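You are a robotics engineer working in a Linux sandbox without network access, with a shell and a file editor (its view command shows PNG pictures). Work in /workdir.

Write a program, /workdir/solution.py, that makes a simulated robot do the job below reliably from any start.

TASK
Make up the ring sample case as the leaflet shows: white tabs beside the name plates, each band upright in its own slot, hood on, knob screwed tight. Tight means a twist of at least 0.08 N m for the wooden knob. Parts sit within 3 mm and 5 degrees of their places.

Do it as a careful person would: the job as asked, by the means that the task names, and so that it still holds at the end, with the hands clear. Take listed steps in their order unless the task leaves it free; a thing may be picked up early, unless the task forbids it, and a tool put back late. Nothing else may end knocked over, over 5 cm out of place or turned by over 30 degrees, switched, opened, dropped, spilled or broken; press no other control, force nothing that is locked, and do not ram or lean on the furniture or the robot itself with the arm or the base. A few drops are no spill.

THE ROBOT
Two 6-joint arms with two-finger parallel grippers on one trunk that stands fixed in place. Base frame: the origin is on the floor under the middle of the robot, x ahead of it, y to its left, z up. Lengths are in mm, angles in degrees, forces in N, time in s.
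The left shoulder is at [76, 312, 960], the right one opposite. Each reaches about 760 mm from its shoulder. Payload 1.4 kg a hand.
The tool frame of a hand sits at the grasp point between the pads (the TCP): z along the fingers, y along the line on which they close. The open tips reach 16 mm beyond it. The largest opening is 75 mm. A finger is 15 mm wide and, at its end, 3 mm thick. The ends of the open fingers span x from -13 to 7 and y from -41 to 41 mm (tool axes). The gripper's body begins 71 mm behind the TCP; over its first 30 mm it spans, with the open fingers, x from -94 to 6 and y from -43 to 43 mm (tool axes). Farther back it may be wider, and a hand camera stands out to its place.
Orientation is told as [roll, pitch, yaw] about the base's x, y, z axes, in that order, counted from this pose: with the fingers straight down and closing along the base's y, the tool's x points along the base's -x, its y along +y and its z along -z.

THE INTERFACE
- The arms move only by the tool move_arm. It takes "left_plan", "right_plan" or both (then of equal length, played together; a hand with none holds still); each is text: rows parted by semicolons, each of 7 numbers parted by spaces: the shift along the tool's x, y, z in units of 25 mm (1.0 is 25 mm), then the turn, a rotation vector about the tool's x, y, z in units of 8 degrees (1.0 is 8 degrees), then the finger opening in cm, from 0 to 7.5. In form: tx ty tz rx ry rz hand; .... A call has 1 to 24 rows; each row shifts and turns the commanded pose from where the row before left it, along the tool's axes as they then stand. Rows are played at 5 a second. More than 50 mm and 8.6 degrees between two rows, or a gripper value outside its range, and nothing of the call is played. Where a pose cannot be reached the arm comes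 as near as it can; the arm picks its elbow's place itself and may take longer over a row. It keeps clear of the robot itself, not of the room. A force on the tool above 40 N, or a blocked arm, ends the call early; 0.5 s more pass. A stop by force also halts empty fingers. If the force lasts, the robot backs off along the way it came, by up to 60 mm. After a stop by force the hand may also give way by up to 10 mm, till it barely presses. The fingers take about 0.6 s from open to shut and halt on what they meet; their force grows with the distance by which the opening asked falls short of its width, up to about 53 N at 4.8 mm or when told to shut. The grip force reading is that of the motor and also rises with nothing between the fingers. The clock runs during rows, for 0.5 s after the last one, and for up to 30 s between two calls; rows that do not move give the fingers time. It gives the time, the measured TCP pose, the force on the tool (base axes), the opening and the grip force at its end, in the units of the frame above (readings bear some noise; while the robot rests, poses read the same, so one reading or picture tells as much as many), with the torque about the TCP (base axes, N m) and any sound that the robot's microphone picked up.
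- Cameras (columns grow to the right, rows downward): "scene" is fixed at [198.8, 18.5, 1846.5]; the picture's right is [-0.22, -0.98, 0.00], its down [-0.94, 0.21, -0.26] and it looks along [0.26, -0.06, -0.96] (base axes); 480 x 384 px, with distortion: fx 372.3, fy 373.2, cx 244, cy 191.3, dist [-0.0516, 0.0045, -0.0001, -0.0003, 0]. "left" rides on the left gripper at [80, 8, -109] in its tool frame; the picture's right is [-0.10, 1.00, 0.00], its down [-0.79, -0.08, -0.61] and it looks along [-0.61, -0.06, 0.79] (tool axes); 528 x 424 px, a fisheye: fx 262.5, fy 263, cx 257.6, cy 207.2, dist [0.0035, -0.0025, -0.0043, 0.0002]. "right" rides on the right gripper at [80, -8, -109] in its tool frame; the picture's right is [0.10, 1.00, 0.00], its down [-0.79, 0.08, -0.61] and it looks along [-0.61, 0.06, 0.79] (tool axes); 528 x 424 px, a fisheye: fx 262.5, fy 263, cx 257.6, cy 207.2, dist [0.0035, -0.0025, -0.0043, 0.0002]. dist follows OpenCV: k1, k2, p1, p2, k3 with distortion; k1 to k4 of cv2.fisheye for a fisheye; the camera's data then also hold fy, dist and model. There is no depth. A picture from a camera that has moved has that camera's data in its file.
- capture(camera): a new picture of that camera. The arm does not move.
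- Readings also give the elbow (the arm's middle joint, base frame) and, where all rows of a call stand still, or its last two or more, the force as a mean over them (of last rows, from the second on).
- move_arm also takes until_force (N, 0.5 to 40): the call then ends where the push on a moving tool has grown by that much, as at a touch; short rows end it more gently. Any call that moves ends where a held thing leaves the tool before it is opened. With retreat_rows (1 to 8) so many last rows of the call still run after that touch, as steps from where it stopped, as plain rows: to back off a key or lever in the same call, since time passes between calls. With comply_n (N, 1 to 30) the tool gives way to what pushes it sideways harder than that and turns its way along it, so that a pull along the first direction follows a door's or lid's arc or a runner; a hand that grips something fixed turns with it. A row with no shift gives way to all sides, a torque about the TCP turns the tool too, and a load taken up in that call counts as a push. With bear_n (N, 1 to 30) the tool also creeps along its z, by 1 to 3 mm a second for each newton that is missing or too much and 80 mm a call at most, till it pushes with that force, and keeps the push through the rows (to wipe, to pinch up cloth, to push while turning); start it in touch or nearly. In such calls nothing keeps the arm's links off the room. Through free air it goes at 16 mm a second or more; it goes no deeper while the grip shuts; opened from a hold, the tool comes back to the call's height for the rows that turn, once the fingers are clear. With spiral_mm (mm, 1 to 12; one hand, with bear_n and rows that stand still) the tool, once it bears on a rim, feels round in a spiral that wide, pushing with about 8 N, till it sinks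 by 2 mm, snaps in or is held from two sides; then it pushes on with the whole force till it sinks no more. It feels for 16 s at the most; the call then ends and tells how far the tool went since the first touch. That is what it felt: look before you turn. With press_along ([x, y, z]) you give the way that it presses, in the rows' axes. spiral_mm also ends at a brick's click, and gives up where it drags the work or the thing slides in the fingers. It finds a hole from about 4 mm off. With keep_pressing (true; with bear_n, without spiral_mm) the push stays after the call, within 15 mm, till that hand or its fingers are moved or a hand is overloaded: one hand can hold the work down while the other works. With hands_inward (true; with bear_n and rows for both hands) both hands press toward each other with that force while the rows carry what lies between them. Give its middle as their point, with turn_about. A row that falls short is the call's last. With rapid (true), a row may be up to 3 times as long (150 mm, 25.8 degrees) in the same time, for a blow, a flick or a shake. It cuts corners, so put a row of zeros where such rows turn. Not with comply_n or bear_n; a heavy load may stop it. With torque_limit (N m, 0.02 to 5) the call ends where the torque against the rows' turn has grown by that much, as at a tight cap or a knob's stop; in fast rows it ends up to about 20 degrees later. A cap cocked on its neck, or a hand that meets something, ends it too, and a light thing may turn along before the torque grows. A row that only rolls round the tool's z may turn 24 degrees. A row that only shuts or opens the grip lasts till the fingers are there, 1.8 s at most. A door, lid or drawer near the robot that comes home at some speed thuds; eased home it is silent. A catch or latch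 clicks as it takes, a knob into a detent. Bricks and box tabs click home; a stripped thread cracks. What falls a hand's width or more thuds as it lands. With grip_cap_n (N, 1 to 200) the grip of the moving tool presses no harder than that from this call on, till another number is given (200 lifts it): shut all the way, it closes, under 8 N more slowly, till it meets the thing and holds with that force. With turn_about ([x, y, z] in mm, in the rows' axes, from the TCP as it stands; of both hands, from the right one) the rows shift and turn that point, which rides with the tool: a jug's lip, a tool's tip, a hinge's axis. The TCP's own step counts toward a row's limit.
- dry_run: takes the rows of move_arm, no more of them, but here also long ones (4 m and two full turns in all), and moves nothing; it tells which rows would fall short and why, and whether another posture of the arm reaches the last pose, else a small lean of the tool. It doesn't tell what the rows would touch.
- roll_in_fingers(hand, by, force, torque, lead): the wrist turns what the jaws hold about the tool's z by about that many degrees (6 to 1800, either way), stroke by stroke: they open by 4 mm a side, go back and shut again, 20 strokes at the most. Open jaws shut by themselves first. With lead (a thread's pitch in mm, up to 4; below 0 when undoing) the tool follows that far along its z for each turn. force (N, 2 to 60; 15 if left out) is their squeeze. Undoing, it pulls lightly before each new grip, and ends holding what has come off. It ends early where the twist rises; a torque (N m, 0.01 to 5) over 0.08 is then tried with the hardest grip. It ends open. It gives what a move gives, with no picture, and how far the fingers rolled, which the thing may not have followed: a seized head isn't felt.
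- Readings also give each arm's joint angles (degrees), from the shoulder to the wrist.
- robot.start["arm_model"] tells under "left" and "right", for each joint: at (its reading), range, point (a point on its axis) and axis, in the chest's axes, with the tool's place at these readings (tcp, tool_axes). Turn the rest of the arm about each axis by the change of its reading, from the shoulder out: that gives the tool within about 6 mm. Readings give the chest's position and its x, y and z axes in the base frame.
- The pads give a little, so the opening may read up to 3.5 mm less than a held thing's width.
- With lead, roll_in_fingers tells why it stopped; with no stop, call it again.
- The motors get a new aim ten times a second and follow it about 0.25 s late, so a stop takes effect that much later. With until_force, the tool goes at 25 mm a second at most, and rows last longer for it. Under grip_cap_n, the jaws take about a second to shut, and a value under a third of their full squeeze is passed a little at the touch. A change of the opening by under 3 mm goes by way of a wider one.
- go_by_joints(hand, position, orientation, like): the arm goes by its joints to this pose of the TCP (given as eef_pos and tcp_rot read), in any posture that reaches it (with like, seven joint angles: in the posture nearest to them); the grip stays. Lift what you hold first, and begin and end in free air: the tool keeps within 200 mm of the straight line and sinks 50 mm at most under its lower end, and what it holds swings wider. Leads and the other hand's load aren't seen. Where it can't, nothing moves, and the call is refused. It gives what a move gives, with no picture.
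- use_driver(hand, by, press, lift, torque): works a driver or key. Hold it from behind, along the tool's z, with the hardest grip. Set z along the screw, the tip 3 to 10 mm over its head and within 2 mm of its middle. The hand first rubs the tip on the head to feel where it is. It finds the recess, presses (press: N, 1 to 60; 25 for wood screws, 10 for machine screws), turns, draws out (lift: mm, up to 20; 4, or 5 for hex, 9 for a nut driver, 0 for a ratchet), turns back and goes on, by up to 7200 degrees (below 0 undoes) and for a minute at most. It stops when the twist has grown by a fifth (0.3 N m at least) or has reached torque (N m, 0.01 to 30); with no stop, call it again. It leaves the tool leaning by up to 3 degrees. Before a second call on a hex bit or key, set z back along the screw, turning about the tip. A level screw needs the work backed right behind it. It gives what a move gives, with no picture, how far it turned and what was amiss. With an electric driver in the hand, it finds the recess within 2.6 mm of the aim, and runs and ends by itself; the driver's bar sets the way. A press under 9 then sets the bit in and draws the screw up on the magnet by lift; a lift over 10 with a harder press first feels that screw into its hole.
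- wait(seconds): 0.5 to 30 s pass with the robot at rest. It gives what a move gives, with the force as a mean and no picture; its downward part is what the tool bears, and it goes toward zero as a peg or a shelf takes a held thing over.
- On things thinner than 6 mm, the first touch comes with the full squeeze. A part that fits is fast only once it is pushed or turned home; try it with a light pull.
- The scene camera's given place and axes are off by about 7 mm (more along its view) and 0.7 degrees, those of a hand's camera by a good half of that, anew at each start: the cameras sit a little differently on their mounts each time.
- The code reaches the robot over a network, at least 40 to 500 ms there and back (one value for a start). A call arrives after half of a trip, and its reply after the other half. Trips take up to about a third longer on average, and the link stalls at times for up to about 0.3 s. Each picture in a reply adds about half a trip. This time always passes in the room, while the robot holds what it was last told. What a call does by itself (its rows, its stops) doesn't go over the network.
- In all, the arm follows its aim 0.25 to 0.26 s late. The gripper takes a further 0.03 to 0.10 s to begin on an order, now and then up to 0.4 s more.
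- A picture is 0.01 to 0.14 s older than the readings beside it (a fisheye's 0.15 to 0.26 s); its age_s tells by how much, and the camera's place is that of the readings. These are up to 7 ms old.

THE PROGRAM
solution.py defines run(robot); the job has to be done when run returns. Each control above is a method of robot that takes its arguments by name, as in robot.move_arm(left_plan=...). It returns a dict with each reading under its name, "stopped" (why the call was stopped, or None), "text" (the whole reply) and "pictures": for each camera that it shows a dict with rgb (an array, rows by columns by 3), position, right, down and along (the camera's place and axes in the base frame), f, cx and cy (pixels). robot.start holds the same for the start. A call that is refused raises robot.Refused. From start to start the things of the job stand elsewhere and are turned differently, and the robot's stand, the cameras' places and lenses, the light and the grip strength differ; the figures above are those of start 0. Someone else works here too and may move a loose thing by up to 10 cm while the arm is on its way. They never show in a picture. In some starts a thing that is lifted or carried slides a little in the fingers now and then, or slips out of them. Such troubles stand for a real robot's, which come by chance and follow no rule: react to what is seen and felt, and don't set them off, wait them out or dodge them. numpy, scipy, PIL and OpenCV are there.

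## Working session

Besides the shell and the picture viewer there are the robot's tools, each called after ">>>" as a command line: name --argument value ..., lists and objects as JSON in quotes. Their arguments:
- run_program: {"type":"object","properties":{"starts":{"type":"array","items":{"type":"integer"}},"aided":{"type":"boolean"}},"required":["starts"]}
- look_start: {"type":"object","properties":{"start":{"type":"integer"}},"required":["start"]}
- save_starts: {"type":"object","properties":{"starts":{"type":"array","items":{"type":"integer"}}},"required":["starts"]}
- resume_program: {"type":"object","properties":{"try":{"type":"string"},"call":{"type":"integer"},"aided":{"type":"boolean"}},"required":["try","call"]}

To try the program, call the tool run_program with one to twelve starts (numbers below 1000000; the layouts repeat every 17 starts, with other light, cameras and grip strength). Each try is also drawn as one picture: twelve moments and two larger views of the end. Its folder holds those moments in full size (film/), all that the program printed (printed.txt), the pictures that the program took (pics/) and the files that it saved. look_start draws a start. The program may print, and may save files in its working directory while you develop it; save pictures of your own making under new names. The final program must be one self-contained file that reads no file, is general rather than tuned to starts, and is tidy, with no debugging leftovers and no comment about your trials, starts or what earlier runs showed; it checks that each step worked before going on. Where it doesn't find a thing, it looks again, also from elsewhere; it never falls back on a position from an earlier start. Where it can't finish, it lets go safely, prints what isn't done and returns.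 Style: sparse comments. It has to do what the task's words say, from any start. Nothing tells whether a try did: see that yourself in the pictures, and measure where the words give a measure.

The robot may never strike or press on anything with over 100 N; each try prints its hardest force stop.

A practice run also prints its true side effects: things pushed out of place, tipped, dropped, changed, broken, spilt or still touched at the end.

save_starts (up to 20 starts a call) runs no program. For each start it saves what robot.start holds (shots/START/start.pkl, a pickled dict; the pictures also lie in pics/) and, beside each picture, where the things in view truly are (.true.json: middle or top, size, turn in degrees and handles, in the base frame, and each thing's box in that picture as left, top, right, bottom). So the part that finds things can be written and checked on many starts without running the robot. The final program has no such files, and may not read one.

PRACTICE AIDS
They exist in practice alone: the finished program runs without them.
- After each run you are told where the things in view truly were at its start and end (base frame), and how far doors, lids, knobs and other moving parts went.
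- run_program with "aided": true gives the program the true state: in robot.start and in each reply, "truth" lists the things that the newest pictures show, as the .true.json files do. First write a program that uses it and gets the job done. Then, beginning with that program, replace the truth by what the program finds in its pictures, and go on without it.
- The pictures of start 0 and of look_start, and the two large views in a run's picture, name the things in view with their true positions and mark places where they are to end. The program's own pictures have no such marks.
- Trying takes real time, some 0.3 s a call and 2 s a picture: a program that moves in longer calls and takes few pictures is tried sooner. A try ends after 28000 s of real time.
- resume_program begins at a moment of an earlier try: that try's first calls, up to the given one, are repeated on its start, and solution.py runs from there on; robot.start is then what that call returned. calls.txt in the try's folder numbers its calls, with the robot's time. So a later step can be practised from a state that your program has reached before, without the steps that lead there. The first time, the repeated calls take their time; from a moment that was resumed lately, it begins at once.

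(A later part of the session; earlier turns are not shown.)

View /tmp/ends.png

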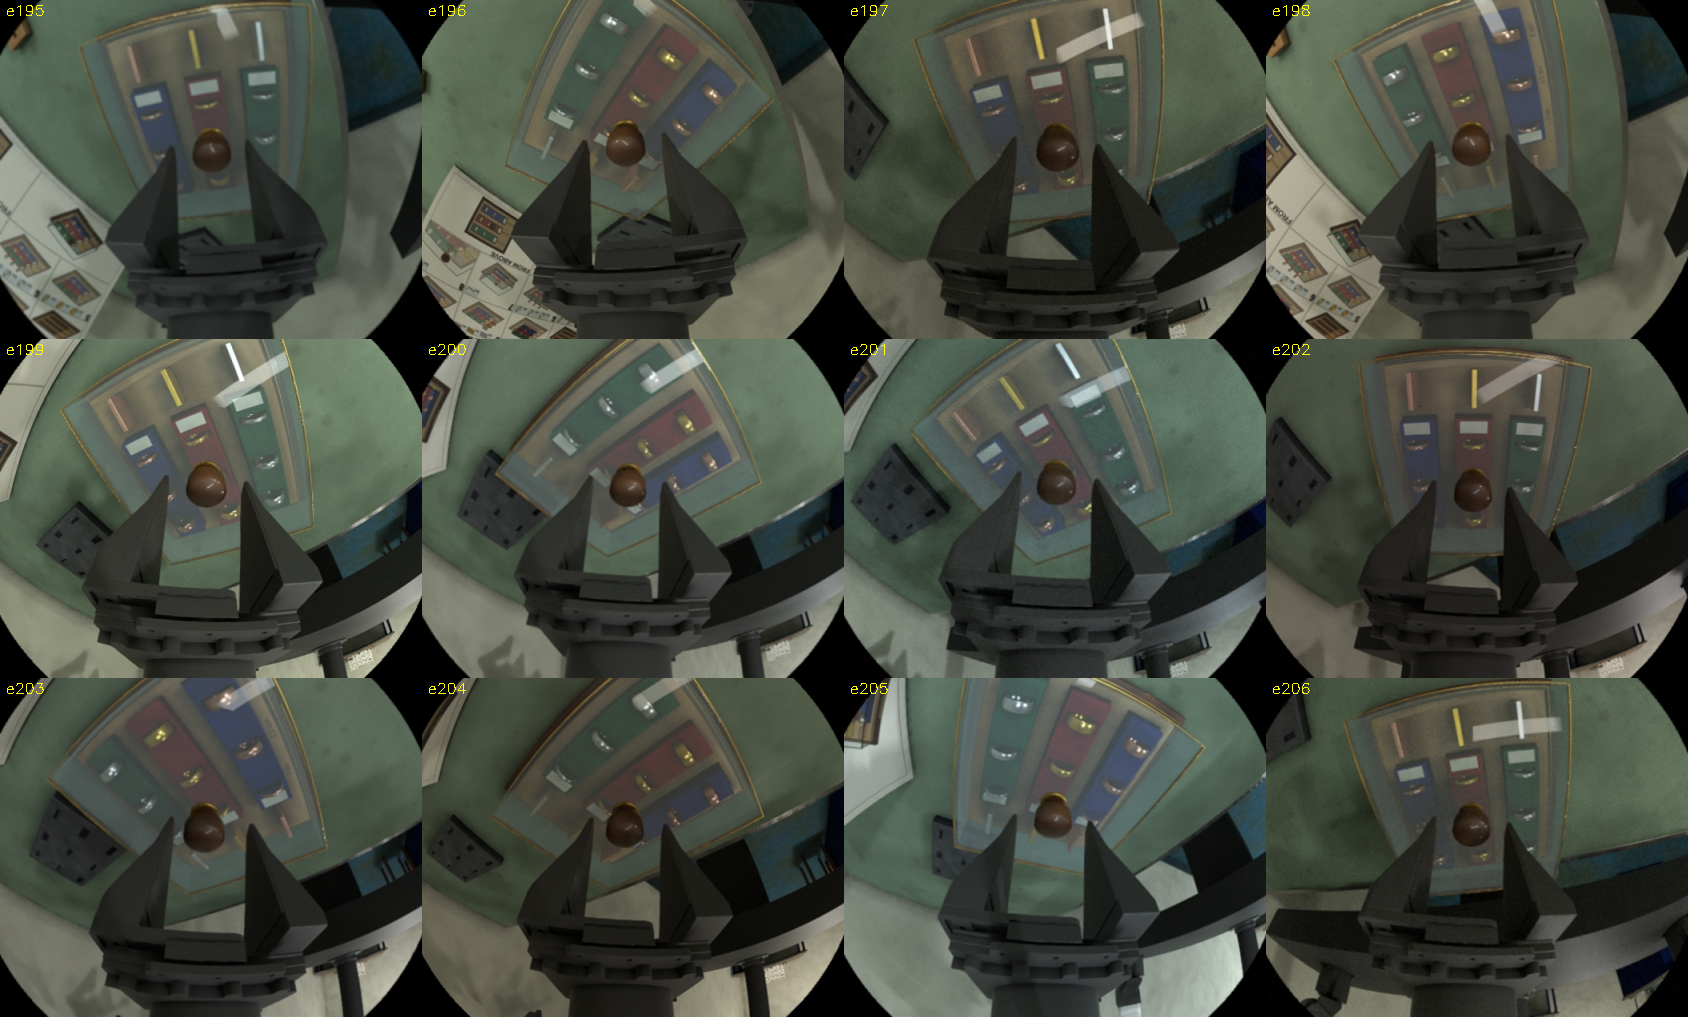

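View /workdir/runs/045_start203/film.png

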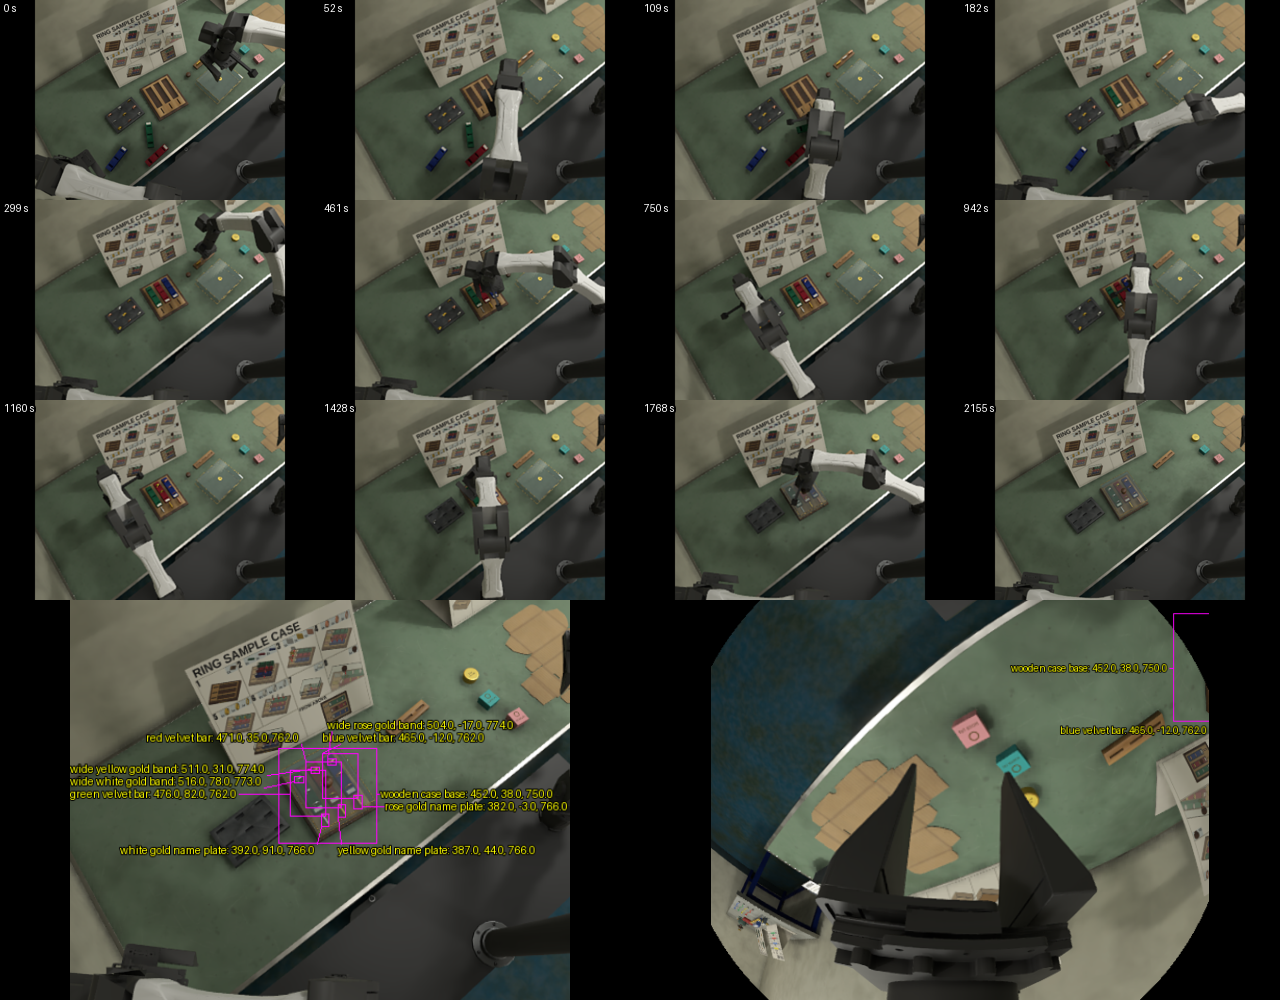

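```bash
cd /workdir; wc -l src/*.py; cat src/job.py
```

```text
   268 src/arm.py
   217 src/bench.py
    81 src/cam.py
    75 src/find.py
    93 src/grip.py
   532 src/job.py
   140 src/kin.py
   183 src/locate.py
    94 src/parts.py
   204 src/plan.py
   201 src/shapes.py
   171 src/world.py
  2259 total


# ----------------------------------------------------------------- the job

SURVEY = [(310, 330, -10, 0), (310, 230, -10, 0), (290, 80, -10, -15)]
FURTHER_SURVEY = [(250, 200, 0, -30), (250, 400, 0, 20), (500, 400, -35, 10), (500, 230, -35, -10), (440, 40, -35, -35)]
NEARBY = [(0, 0, 0), (0, 0, 80), (-130, 130, 0), (-130, -130, 0), (120, 130, 0), (120, -130, 0)]
EVERYWHERE = [(x, y, 40) for x in (260, 450, 650) for y in (-440, -220, 0, 220, 440)]
TIGHT, DOUBTED = 0.18, 0.5


class Job:
    def __init__(self, robot):
        self.robot, self.bench = robot, Bench()
        self.arms = [Arm(robot, self.bench.world, side) for side in SHOULDER]
        self.busy, self.direct, self.blind_spots = None, True, []
        self.todo = [*self.bench.bars.values(), *self.bench.plates, *self.bench.bands, self.bench.hood, self.bench.knob]

    # Getting about

    def cross(self, arm, target):
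        depth = SKYLINE - apply(arm.pose, PAD_OUTLINE)[:, 2].min()
        if depth > 4:
            arm.rise(depth + 8)
        arm.drive(Room(self.bench, arm.held).path(arm, target))

    def park(self, arm):
        posture = np.array([np.sign(SHOULDER[arm.side][1]) * 45, 0, 100, 75, 0, 0])
        self.cross(arm, Room(self.bench).indoors(arm.pose_at(posture)))

    def travel(self, arm, target):
        """Go to a pose over whatever lies on the way; tells whether the hand got there."""
        if self.busy not in (None, arm):
            self.park(self.busy)
        self.busy = arm
        for _ in range(2):
            self.cross(arm, target)
            arm.resync()
            if np.linalg.norm(difference(arm.within_reach(target), arm.pose)[:3]) < 17:
                return True
        return False

    def approach(self, arm, tool):
        """Travel to above a pose, high enough to clear a thing that someone may have moved there."""
        lowest = apply(tool @ arm.held.local, arm.held.shape.vertices) if arm.held else apply(tool, PAD_OUTLINE)
        if not self.travel(arm, raised(tool, max(SKYLINE + 16 - lowest[:, 2].min(), 22))):
            raise Mishap("the %s hand did not get where it was sent" % arm.side)

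    def overlook(self, arm, x, y, pitch, yaw):
        mirror = np.sign(SHOULDER[arm.side][1])
        self.travel(arm, pose([x, mirror * y, 980], from_rpy([0, pitch, mirror * yaw])))

    def view(self, arm, point, distance, turn=0.0, slant=8):
        """Bring the hand's camera above a point, so that neither the fingers nor the robot's shelf hide it."""
        offset = pose([0.25 * distance - 80, 0, 110 - distance])
        for lean in range(slant, -30, -6):
            T = arm.within_reach(pose(point, rz(arm.bearing(point) + turn) @ ry(-lean) @ DOWN) @ offset, point)
            eye = apply(T, arm.mount[:3, 3])
            if body_clearance(T) > 15 and past_shelf(eye, point - eye) > 25:
                break
        arm.opening = arm.opening if arm.held else 75.0
        self.travel(arm, Room(self.bench).indoors(T))

    def face(self, arm, point, distance, T):
        """View a point at a slant, along the y of a pose."""
        self.view(arm, point, distance, (heading(T[:, 1:]) - arm.bearing(point) + 90) % 180 - 90, 34)

    def nearest_arm(self, point):
        return min(self.arms, key=lambda arm: np.linalg.norm(point - SHOULDER[arm.side]) - 120 * (arm is self.busy))

    # Finding things

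    def survey(self):
        for arm in self.arms[::-1]:
            pictures = []
            for place, opening in zip(SURVEY, (75.0, 50.0, 75.0)):
                arm.opening = opening
                self.overlook(arm, *place)
                pictures.append(arm.capture())
            arm.mount = find_mount(arm.side, pictures)
            for place in SURVEY[::-1] + FURTHER_SURVEY[3:4]:
                self.overlook(arm, *place)
                self.bench.scan(arm)
                arm.opening = 0.0
        for body in self.bench.large:
            with suppress(Unable if isinstance(body, Part) else ()):
                self.find(body)
        for store in self.bench.stores:
            store.assign()

    def find(self, body):
        for place in SURVEY[2:] + FURTHER_SURVEY + SURVEY[:2]:
            for arm in sorted(self.arms, key=lambda arm: arm is not self.busy):
                if body.known:
                    return
                if arm.held is not self.bench.hood:
                    self.overlook(arm, *place)
                    self.bench.scan(arm)
        if not body.known:
            raise Unable("the %s was not found" % body.name)

    def confirm(self, arm, body, *others):
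        """Look at a body; if the thing on the table that carries it has gone, find that again."""
        root, before, eye = body.carriers[-1], body.pose, arm.camera[:3, 3]
        picture, seen = self.bench.look(arm, body, *others)
        gone = (root in self.bench.large and not any(root in other.carriers for other in seen)
                and not any(np.linalg.norm(eye - spot) < 20 for spot in self.blind_spots))
        if gone:
            if arm.held is self.bench.hood:
                arm = self.arms[arm is self.arms[0]]
            for distance, turn in ((230, 0), (300, 60)):
                self.view(arm, root.middle, distance, turn)
                if root in self.bench.look(arm, root)[1]:
                    break
            else:
                root.forget()
                self.recover(root) if isinstance(root, Part) else self.find(root)
        change = difference(body.pose, before)
        if gone and np.linalg.norm(change[:3]) < 3:
            self.blind_spots.append(eye)
            raise Mishap("the %s was hard to see" % root.name)
        if gone or np.linalg.norm(change[:3]) > 25 or np.linalg.norm(change[3:]) > 10:
            raise Mishap("the %s was not where it had been" % root.name)
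        return picture, seen

    def examine(self, part, T):
        """Look from three sides for a part near a pose, and take in how it lies; false if it is not there."""
        bench, point, clues = self.bench, apply(T, part.shape.middle), []
        arm, distance = self.nearest_arm(point), 170 + 0.6 * part.shape.radius
        seat = part.rest if part.parent is part.holder else part.seat
        part.forget()
        for turn in (70, -70, 0):
            if turn or abs(T[2, 1]) > 0.8:
                self.view(arm, point, distance, turn)
            else:
                self.face(arm, point, distance, T)
            clues.append(bench.clue(arm, bench.look(arm)[0], part))
            if len(clues) > 1:
                T, clarity, seated = best_pose(clues, bench.relief(), T, part.shape.radius + 15, part.holder.pose @ seat)
                seated |= part in bench.bands and np.linalg.norm((T - part.goal)[:3, 3]) < 3
                if clarity < (0.06 if seated else 0.08) * len(clues):
                    return False
        if part in bench.plates:
            T = right_way_up(clues, T)
        if seated and (T[2, 2] > 0.9 or part not in bench.plates):
            part.put(part.holder, seat, IN_SEAT)
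        else:
            bench.lay(arm, part, T)
        return True

    def recover(self, part):
        """Search for a part that has fallen or gone, beginning where it was last."""
        glints = [spot for spot in part.missed if np.sum(np.linalg.norm(part.missed - spot, axis=1) < 6) > 2]
        bench, dismissed, last = self.bench, list(glints), part.goal if part.last is None else part.last
        origin = last[:3, 3] * [1, 1, 0]
        for x, y, turn in [*(origin + NEARBY), *sorted(EVERYWHERE, key=lambda place: np.linalg.norm(place - origin))]:
            near = pose([np.clip(x, 260, 700), np.clip(y, -480, 480), TABLE], last[:3, :3])
            arm = self.nearest_arm(near[:3, 3])
            self.view(arm, near[:3, 3], 290, turn)
            overview = bench.clue(arm, bench.look(arm)[0], part)
            for _ in range(3):
                overview.dismiss(dismissed)
                T, clarity, _ = best_pose([overview], bench.relief(), near, 230, part.goal)
                if clarity < 0.15:
                    break
                if self.examine(part, T):
                    return
                dismissed.append(apply(T, part.shape.middle))
        part.missed.clear()
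        if part in bench.large:
            self.find(part)
        elif not glints:
            raise Unable("the %s was not found" % part.name)

    def take_stock(self, store):
        """Tell by their colour and width which parts stand in the slots."""
        for turn in (0, 70, -70, 30, -30, 0, 50):
            arm = self.nearest_arm(store.body.middle)
            self.view(arm, store.body.middle, 190, turn)
            with suppress(Mishap):
                store.study(self.confirm(arm, store.body)[0], arm.camera)
            if store.looks.min() >= 2:
                store.assign()
                return
        raise Unable("the parts on the %s could not be told apart" % store.body.name)

    # Moving parts

    def pick(self, part):
        arm, grip, self.direct = Route(self.bench, self.arms, part).pickup()
        if (not grip or len(part.awkward) > 1 and part.small) and part.parent is None and self.rake(part):
            return
        if not grip:
            raise Unable("no hand can take the %s" % part.name)

        def tool(height):
            return raised(part.pose @ grip.tool, height)

        def expect(height, tolerance):
            if np.linalg.norm(apply(inv(tool(height)) @ arm.pose, TIP * UP) - TIP * UP) > tolerance:
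                arm.rise(32)
                raise Mishap("the hand did not come to rest at the %s" % part.name)

        part.awkward.append(tool(0))
        opening = arm.opening = Room(self.bench, part).opening(tool(0), grip.width, np.minimum(grip.margin, (24, 16, 9)))
        self.approach(arm, tool(10))
        self.confirm(arm, part)
        arm.glide(tool(18))
        arm.settle(tool(18), [3, 2, 4, 2, 2, 2])
        expect(18, 12)
        arm.glide(tool(3))
        self.confirm(arm, part)
        arm.settle(tool(3 * grip.edgewise), [1.6, 0.9, 1.7, 1.3, 1.5, 1.3])
        if grip.edgewise:
            arm.glide(tool(-1.5), step=1, push=0.5)
            arm.relax()
        expect(0, 5)
        arm.fingers(0, grip_cap_n=part.kind.force)
        felt = arm.gap + (1.3 if part.kind.force > 50 else 0.35)
        if abs(felt - grip.width) > 1.25 + 0.04 * grip.width:
            arm.fingers(opening)
            arm.rise(32)
            store = next((store for store in self.bench.stores if store.body is part.parent), None)
            if store and 1.5 < felt < 10:
                store.felt(part, felt)
            else:
                part.missed.append(part.middle)
                part.forget()
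            raise Mishap("the fingers felt %.1f mm instead of the %s" % (felt, part.name))
        part.awkward.clear()
        self.hold(arm, part, grip)
        arm.rise(32)

    def rake(self, part):
        """Slide a part that is hard to take as it lies with the shut fingertips; false if there is no way to."""
        arm = self.nearest_arm(part.middle)
        tool, shift = Route(self.bench, self.arms, part).slide(arm)
        if tool is None:
            return False
        touch, arm.opening = inv(part.pose) @ tool, 0.0
        self.approach(arm, tool)
        self.confirm(arm, part)
        arm.glide(raised(part.pose @ touch, 14))
        arm.settle(raised(part.pose @ touch, 12), [2, 2, 2, 3, 3, 3])
        for share in (0, 0, 0.2, 0.4, 0.7, 1):
            arm.glide(shifted(part.pose @ touch, share * shift), step=4, push=0.5)
        arm.rise(32)
        part.forget()
        part.awkward.clear()
        return True

    def hold(self, arm, part, grip):
        """The pads square the part to themselves; along them, it stays as it was."""
        miss = inv(arm.pose) @ part.pose @ grip.tool
        tip = np.array([0, 0, TIP])
        rest = pose((apply(miss, tip) - tip) * [1, 0, 1]) @ about(tip, ry(rotvec(miss[:3, :3])[1])) @ inv(grip.tool)
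        part.put(arm, rest, part.play(rest, 1.0))
        arm.held, arm.held_width = part, arm.gap

    def release(self, arm, parent, rest, sigma):
        part, arm.held = arm.held, None
        arm.relax()
        arm.fingers(Room(self.bench, part).opening(arm.pose, arm.gap, (18, 12, 7)))
        part.put(parent, rest, sigma)
        arm.rise(34)

    def set_down(self, arm):
        """Stand the held part on a free spot of the table."""
        part = arm.held
        stop = Route(self.bench, self.arms, part).stop(arm)

        def tool(height):
            return raised(stop, height) @ inv(part.local)

        self.approach(arm, tool(0))
        self.watch(arm, 1.0)
        if Room(self.bench, part).distance(apply(stop, part.shape.lattice), floor=0).min() < 6:
            raise Mishap("the spot for the %s is no longer free" % part.name)
        arm.glide(tool(7), step=5)
        self.watch(arm, 0.3)
        arm.settle(tool(5), [4, 4, 1.5, 0.7, 0.7, 0.7])
        arm.glide(raised(arm.pose, tool(1.5)[2, 3] - arm.pose[2, 3]), step=1.5)
        self.release(arm, None, shifted(stop, (part.middle - apply(stop, part.shape.middle)) * [1, 1, 0]), planar(2, 2))
        self.bench.world.tie(arm, part)
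        if not part.small:
            self.confirm(arm, part)
        elif part not in self.bench.plates or self.bench.look(arm, part)[1].get(part, 0) < 0.42:
            self.examine(part, part.pose)

    def watch(self, arm, slide, *others):
        """Look at the held part, which may have slid by about so many mm."""
        part = arm.held
        part.loosen(part.play(part.local, slide))
        return part in (self.confirm(arm, *others, part) if others else self.bench.look(arm, part))[1]

    def insert(self, arm):
        """Bring the held part over its seat and let it sink in; gives the seat as the part lies in it, if it went in."""
        part = arm.held
        kind, holder = part.kind, part.holder
        seats = part.seat @ kind.twins
        cost = effort(arm, Room(self.bench, part), pose(2 * UP) @ holder.pose @ seats @ inv(part.local), arm.gap, 1.5 * kind.lean + 2)
        if part is self.bench.knob:
            cost += 0.3 * np.minimum(np.roll(cost, 5) + np.roll(cost, 10), 150)
        seat = seats[cost.argmin()]
        if not np.isfinite(cost.min()) or not clear_of_robot(arm, holder.pose @ seat @ inv(part.local)):
            return None

        # The camera sees a plate edge on, so its place along the slot is also told by where it was blocked.
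        edge_on, shifts = part in self.bench.plates, np.linspace(-4, 4, 17)
        odds, rim = np.exp(-shifts ** 2 / 16), kind.rim

        def tool(height):
            shift = holder.pose[:3, 0] * shifts[odds.argmax()] + height * UP
            mouth = apply(holder.pose @ part.seat, [0, 0, part.shape.lo[2] + kind.rim - 2])
            return arm.within_reach(shifted(holder.pose @ seat, shift) @ inv(part.local), mouth)

        def height():
            return part.pose[2, 3] - (holder.pose @ seat)[2, 3]

        def foot():
            return apply(inv(holder.pose @ part.seat) @ part.pose @ inv(seat) @ part.seat, [0, 0, part.shape.lo[2] + 3])

        def home():
            return height() < kind.proud + rim - kind.rim and abs(foot()[1]) < 2 and abs(foot()[0]) < 2 + 0.3 * kind.rim

        self.approach(arm, tool(0))
        self.watch(arm, 2.5, holder)
        for _ in range(5):
            arm.glide(tool(rim + 4), step=5)
            arm.settle(tool(rim + 3), [1, 1, 1, 0.6, 0.6, 0.6])
            for _ in range(3):
                self.watch(arm, 0.5, holder)
                moved = np.linalg.norm(difference(tool(rim + 2), arm.pose)[:2])
                arm.settle(tool(rim + 2), [0.4, 0.3, 1, 0.6, 0.6, 0.3])
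                if moved < 1.5:
                    break
            if holder.doubt > DOUBTED:
                raise Mishap("the %s does not look seated" % holder.name)
            arm.glide(tool(rim - 3), step=2, push=1.5)
            if height() < rim - 1:
                arm.glide(tool(-1.5), step=2.5, push=2.0)
            self.watch(arm, 0.5, holder)
            if not home() and kind not in (PLATE_KIND, KNOB_KIND):
                arm.relax()
                arm.play([arm.aim] * 2, spiral_mm=3, **arm.pressing(5))
                self.watch(arm, 1.5, holder)
            if home():
                return seat
            if edge_on:
                odds *= 1 - 0.8 * np.exp(-(shifts - foot()[0]) ** 2 / 4 - foot()[1] ** 2 / 4)
                rim = np.clip(height(), rim, kind.rim + 4)
            arm.rise(12)
        return None

    def deliver(self, arm):
        part = arm.held
        seat = self.insert(arm) if self.direct else None
        if seat is None:
            part.distrust += 70 * self.direct * (np.abs(part.kind.widths - arm.gap) < 4)
            self.direct = False
            self.set_down(arm)
            return
        if part is self.bench.knob:
            self.stroke(arm)
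        self.release(arm, part.holder, seat, IN_SEAT)

    def shows_seated(self, arm, parts, agreement):
        """Those of the parts whose edges show them in their seats."""
        seen = self.confirm(arm, parts[0].holder, *parts)[1]
        return [part for part in parts if seen.get(part, 0) > agreement and not part.displaced]

    def verify(self, part):
        """Whether the part sits in its seat; if not, this takes in how it lies."""
        clear = self.shows_seated(self.busy, [part], 0.42)
        if not clear and self.examine(part, part.pose) and part.parent is part.holder and not part.small:
            self.confirm(self.busy, part)
            if part.displaced:
                self.bench.lay(self.busy, part, part.pose)
        if part.kind.perches and part.parent is part.holder and (part.small or not clear):
            self.face(self.busy, part.middle, 170, part.pose)
            return not self.bench.perched(self.busy, self.confirm(self.busy, part.holder)[0], part)
        return part.parent is part.holder

    def install(self, part):
        """Take whichever step is next for the part, till it is seen in its seat."""
        for _ in range(60):
            try:
                if part.holder.doubt > DOUBTED:
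                    self.reseat(part.holder)
                elif not part.known:
                    self.recover(part)
                elif part.parent in self.arms:
                    self.deliver(part.parent)
                elif part.parent is not part.holder:
                    self.pick(part)
                elif self.verify(part):
                    if part is self.bench.knob:
                        self.tighten()
                    return
            except Mishap as mishap:
                print("Trying again:", mishap)
        raise Unable("the %s could not be put in its place" % part.name)

    def reseat(self, bar):
        """See to a bar that may have left its pocket."""
        arm = self.busy
        self.face(arm, bar.middle, 190, bar.pose)
        if not self.shows_seated(arm, [bar], 0.42):
            if arm.held:
                self.set_down(arm)
            self.install(bar)
        bar.doubt = 0.0

    def inspect(self):
        """Before the hood goes on, see that everything is still in its seat."""
        case, doubtful = self.bench.case, [*self.bench.bars.values(), *self.bench.plates, *self.bench.bands]
        for turn in (0, 90, 45):
            arm = self.nearest_arm(case.middle)
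            self.face(arm, case.middle, 190, case.pose @ pose(R=rz(turn)))
            for part in doubtful:
                part.loosen(np.multiply(0.5, IN_SEAT))
            with suppress(Mishap):
                seated = self.shows_seated(arm, doubtful, 0.3)
                doubtful = [part for part in doubtful if part not in seated]
            if not doubtful:
                break
        for part in doubtful:
            self.install(part)

    # The knob

    def sweep(self, arm, tool, step):
        """The tool's poses as it turns about the stud, as far as the arm can follow."""
        stud = self.bench.hood.pose[:3, 3]
        tools = np.array([about(stud, rz(step * k)) @ tool for k in range(55)])
        able = np.isfinite(effort(arm, None, tools, 0, 0.5)) & (np.abs(arm.solve(tools)[0][:, 5]) < 106)
        return tools[:1 + np.argmin(np.append(able[1:], False))]

    def stroke(self, arm, angle=360):
        """Turn the knob between the fingers clockwise; gives the angle by which the hand turned."""
        start = arm.pose
        tools = self.sweep(arm, start, -4)[:1 + angle // 4]
        arm.drive([arm.joints_for(raised(T, -k / 90)) for k, T in enumerate(tools)], push=1.0)
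        return (heading(start) - heading(arm.pose) + 20) % 360 - 20

    def twist_felt(self, arm):
        return np.mean([self.robot.wait(seconds=0.5)[arm.side + "_moment"][2] for _ in range(4)])

    def knob_grip(self):
        """The hand and its pose about the knob's foot from which it can turn the farthest."""
        foot, options = apply(self.bench.hood.pose, [0, 0, COLLAR]), []
        for arm in self.arms:
            for grip, *_ in grips([0, 0, 16.5], 8, 26, [rz(arm.bearing(foot))], (0, -5, -10, -15, -20))[::3]:
                tools = self.sweep(arm, self.sweep(arm, shifted(grip, foot), 4)[-1], -4)
                options.append((len(tools) - 80 * (1 + grip[2, 2]) + 4 * (arm is self.busy), arm, tools[min(2, len(tools) - 1)]))
        _, arm, grip = max(options, key=first)
        return arm, shifted(grip, -foot)

    def tighten(self):
        """Run the knob down with a light grip, then turn it with a firmer one till the fingers slip on it."""
        knob, hood = self.bench.knob, self.bench.hood
        arm, grip = self.knob_grip()
        left, forces, proofs = knob.local[2, 3] - COLLAR, [24, 24, 24, 32, 32, 45, 45], 0

        def tool(height):
            return shifted(grip, apply(hood.pose, [0, 0, COLLAR + max(left, 0) + height]))

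        arm.opening = 50.0
        self.approach(arm, tool(8))
        for _ in range(45):
            knob.put(hood, pose([0, 0, COLLAR + max(left, 0)]), [0.5, 0.5, 3, 0, 0, 0])
            if knob in self.confirm(arm, knob)[1]:
                seen = knob.local[2, 3] - COLLAR
                left += (0.3 if seen > 3 or seen < left else 0.1) * (seen - max(left, 0))
            if proofs == 2 or not forces:
                break
            arm.glide(tool(0))
            arm.settle(tool(0), [0.5, 0.5, 1, 0.7, 0.7, 2])
            arm.fingers(0, grip_cap_n=forces.pop(0) if left < -0.5 else KNOB_KIND.force)
            if arm.gap < 22:
                arm.fingers(50.0)
                knob.forget()
                raise Mishap("the knob is not on the stud")
            angle = self.stroke(arm, 28 if left < -0.5 else 360)
            if left >= -0.5:
                left -= angle / 360
            elif self.twist_felt(arm) > TIGHT:
                proofs += 1
            else:
                left, proofs = 0.0, 0
            arm.fingers(50.0)
            arm.drive([arm.joints_for(T) for T in self.sweep(arm, tool(4), -8)[int(max(angle, 0) / 8)::-1]])
            arm.resync()
        arm.rise(40)
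        if proofs < 2:
            raise Unable("the knob is not tight")

    # The whole

    def work(self):
        while self.todo:
            for store in self.bench.stores:
                if self.todo[0] in store.parts and not store.looks.any():
                    self.take_stock(store)
            if self.todo[0] is self.bench.hood:
                self.inspect()
            self.install(self.todo[0])
            self.todo.pop(0)

    def withdraw(self):
        """Leave nothing in the fingers, and take the hands clear."""
        for arm in 2 * self.arms:
            with suppress(Mishap, Unable):
                if arm.held:
                    self.set_down(arm)
        for arm in self.arms:
            with suppress(Mishap):
                if arm.held:
                    arm.play([arm.aim] * 24, **arm.pressing(2))
                    self.release(arm, None, arm.held.pose, planar(5, 5))
        if self.busy:
            self.park(self.busy)


def run(robot):
    job = Job(robot)
    try:
        job.survey()
        job.work()
    except Exception as trouble:
        print("Stopped: %s. Not done: %s." % (trouble, ", ".join(part.name for part in job.todo)))
    job.withdraw()
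```

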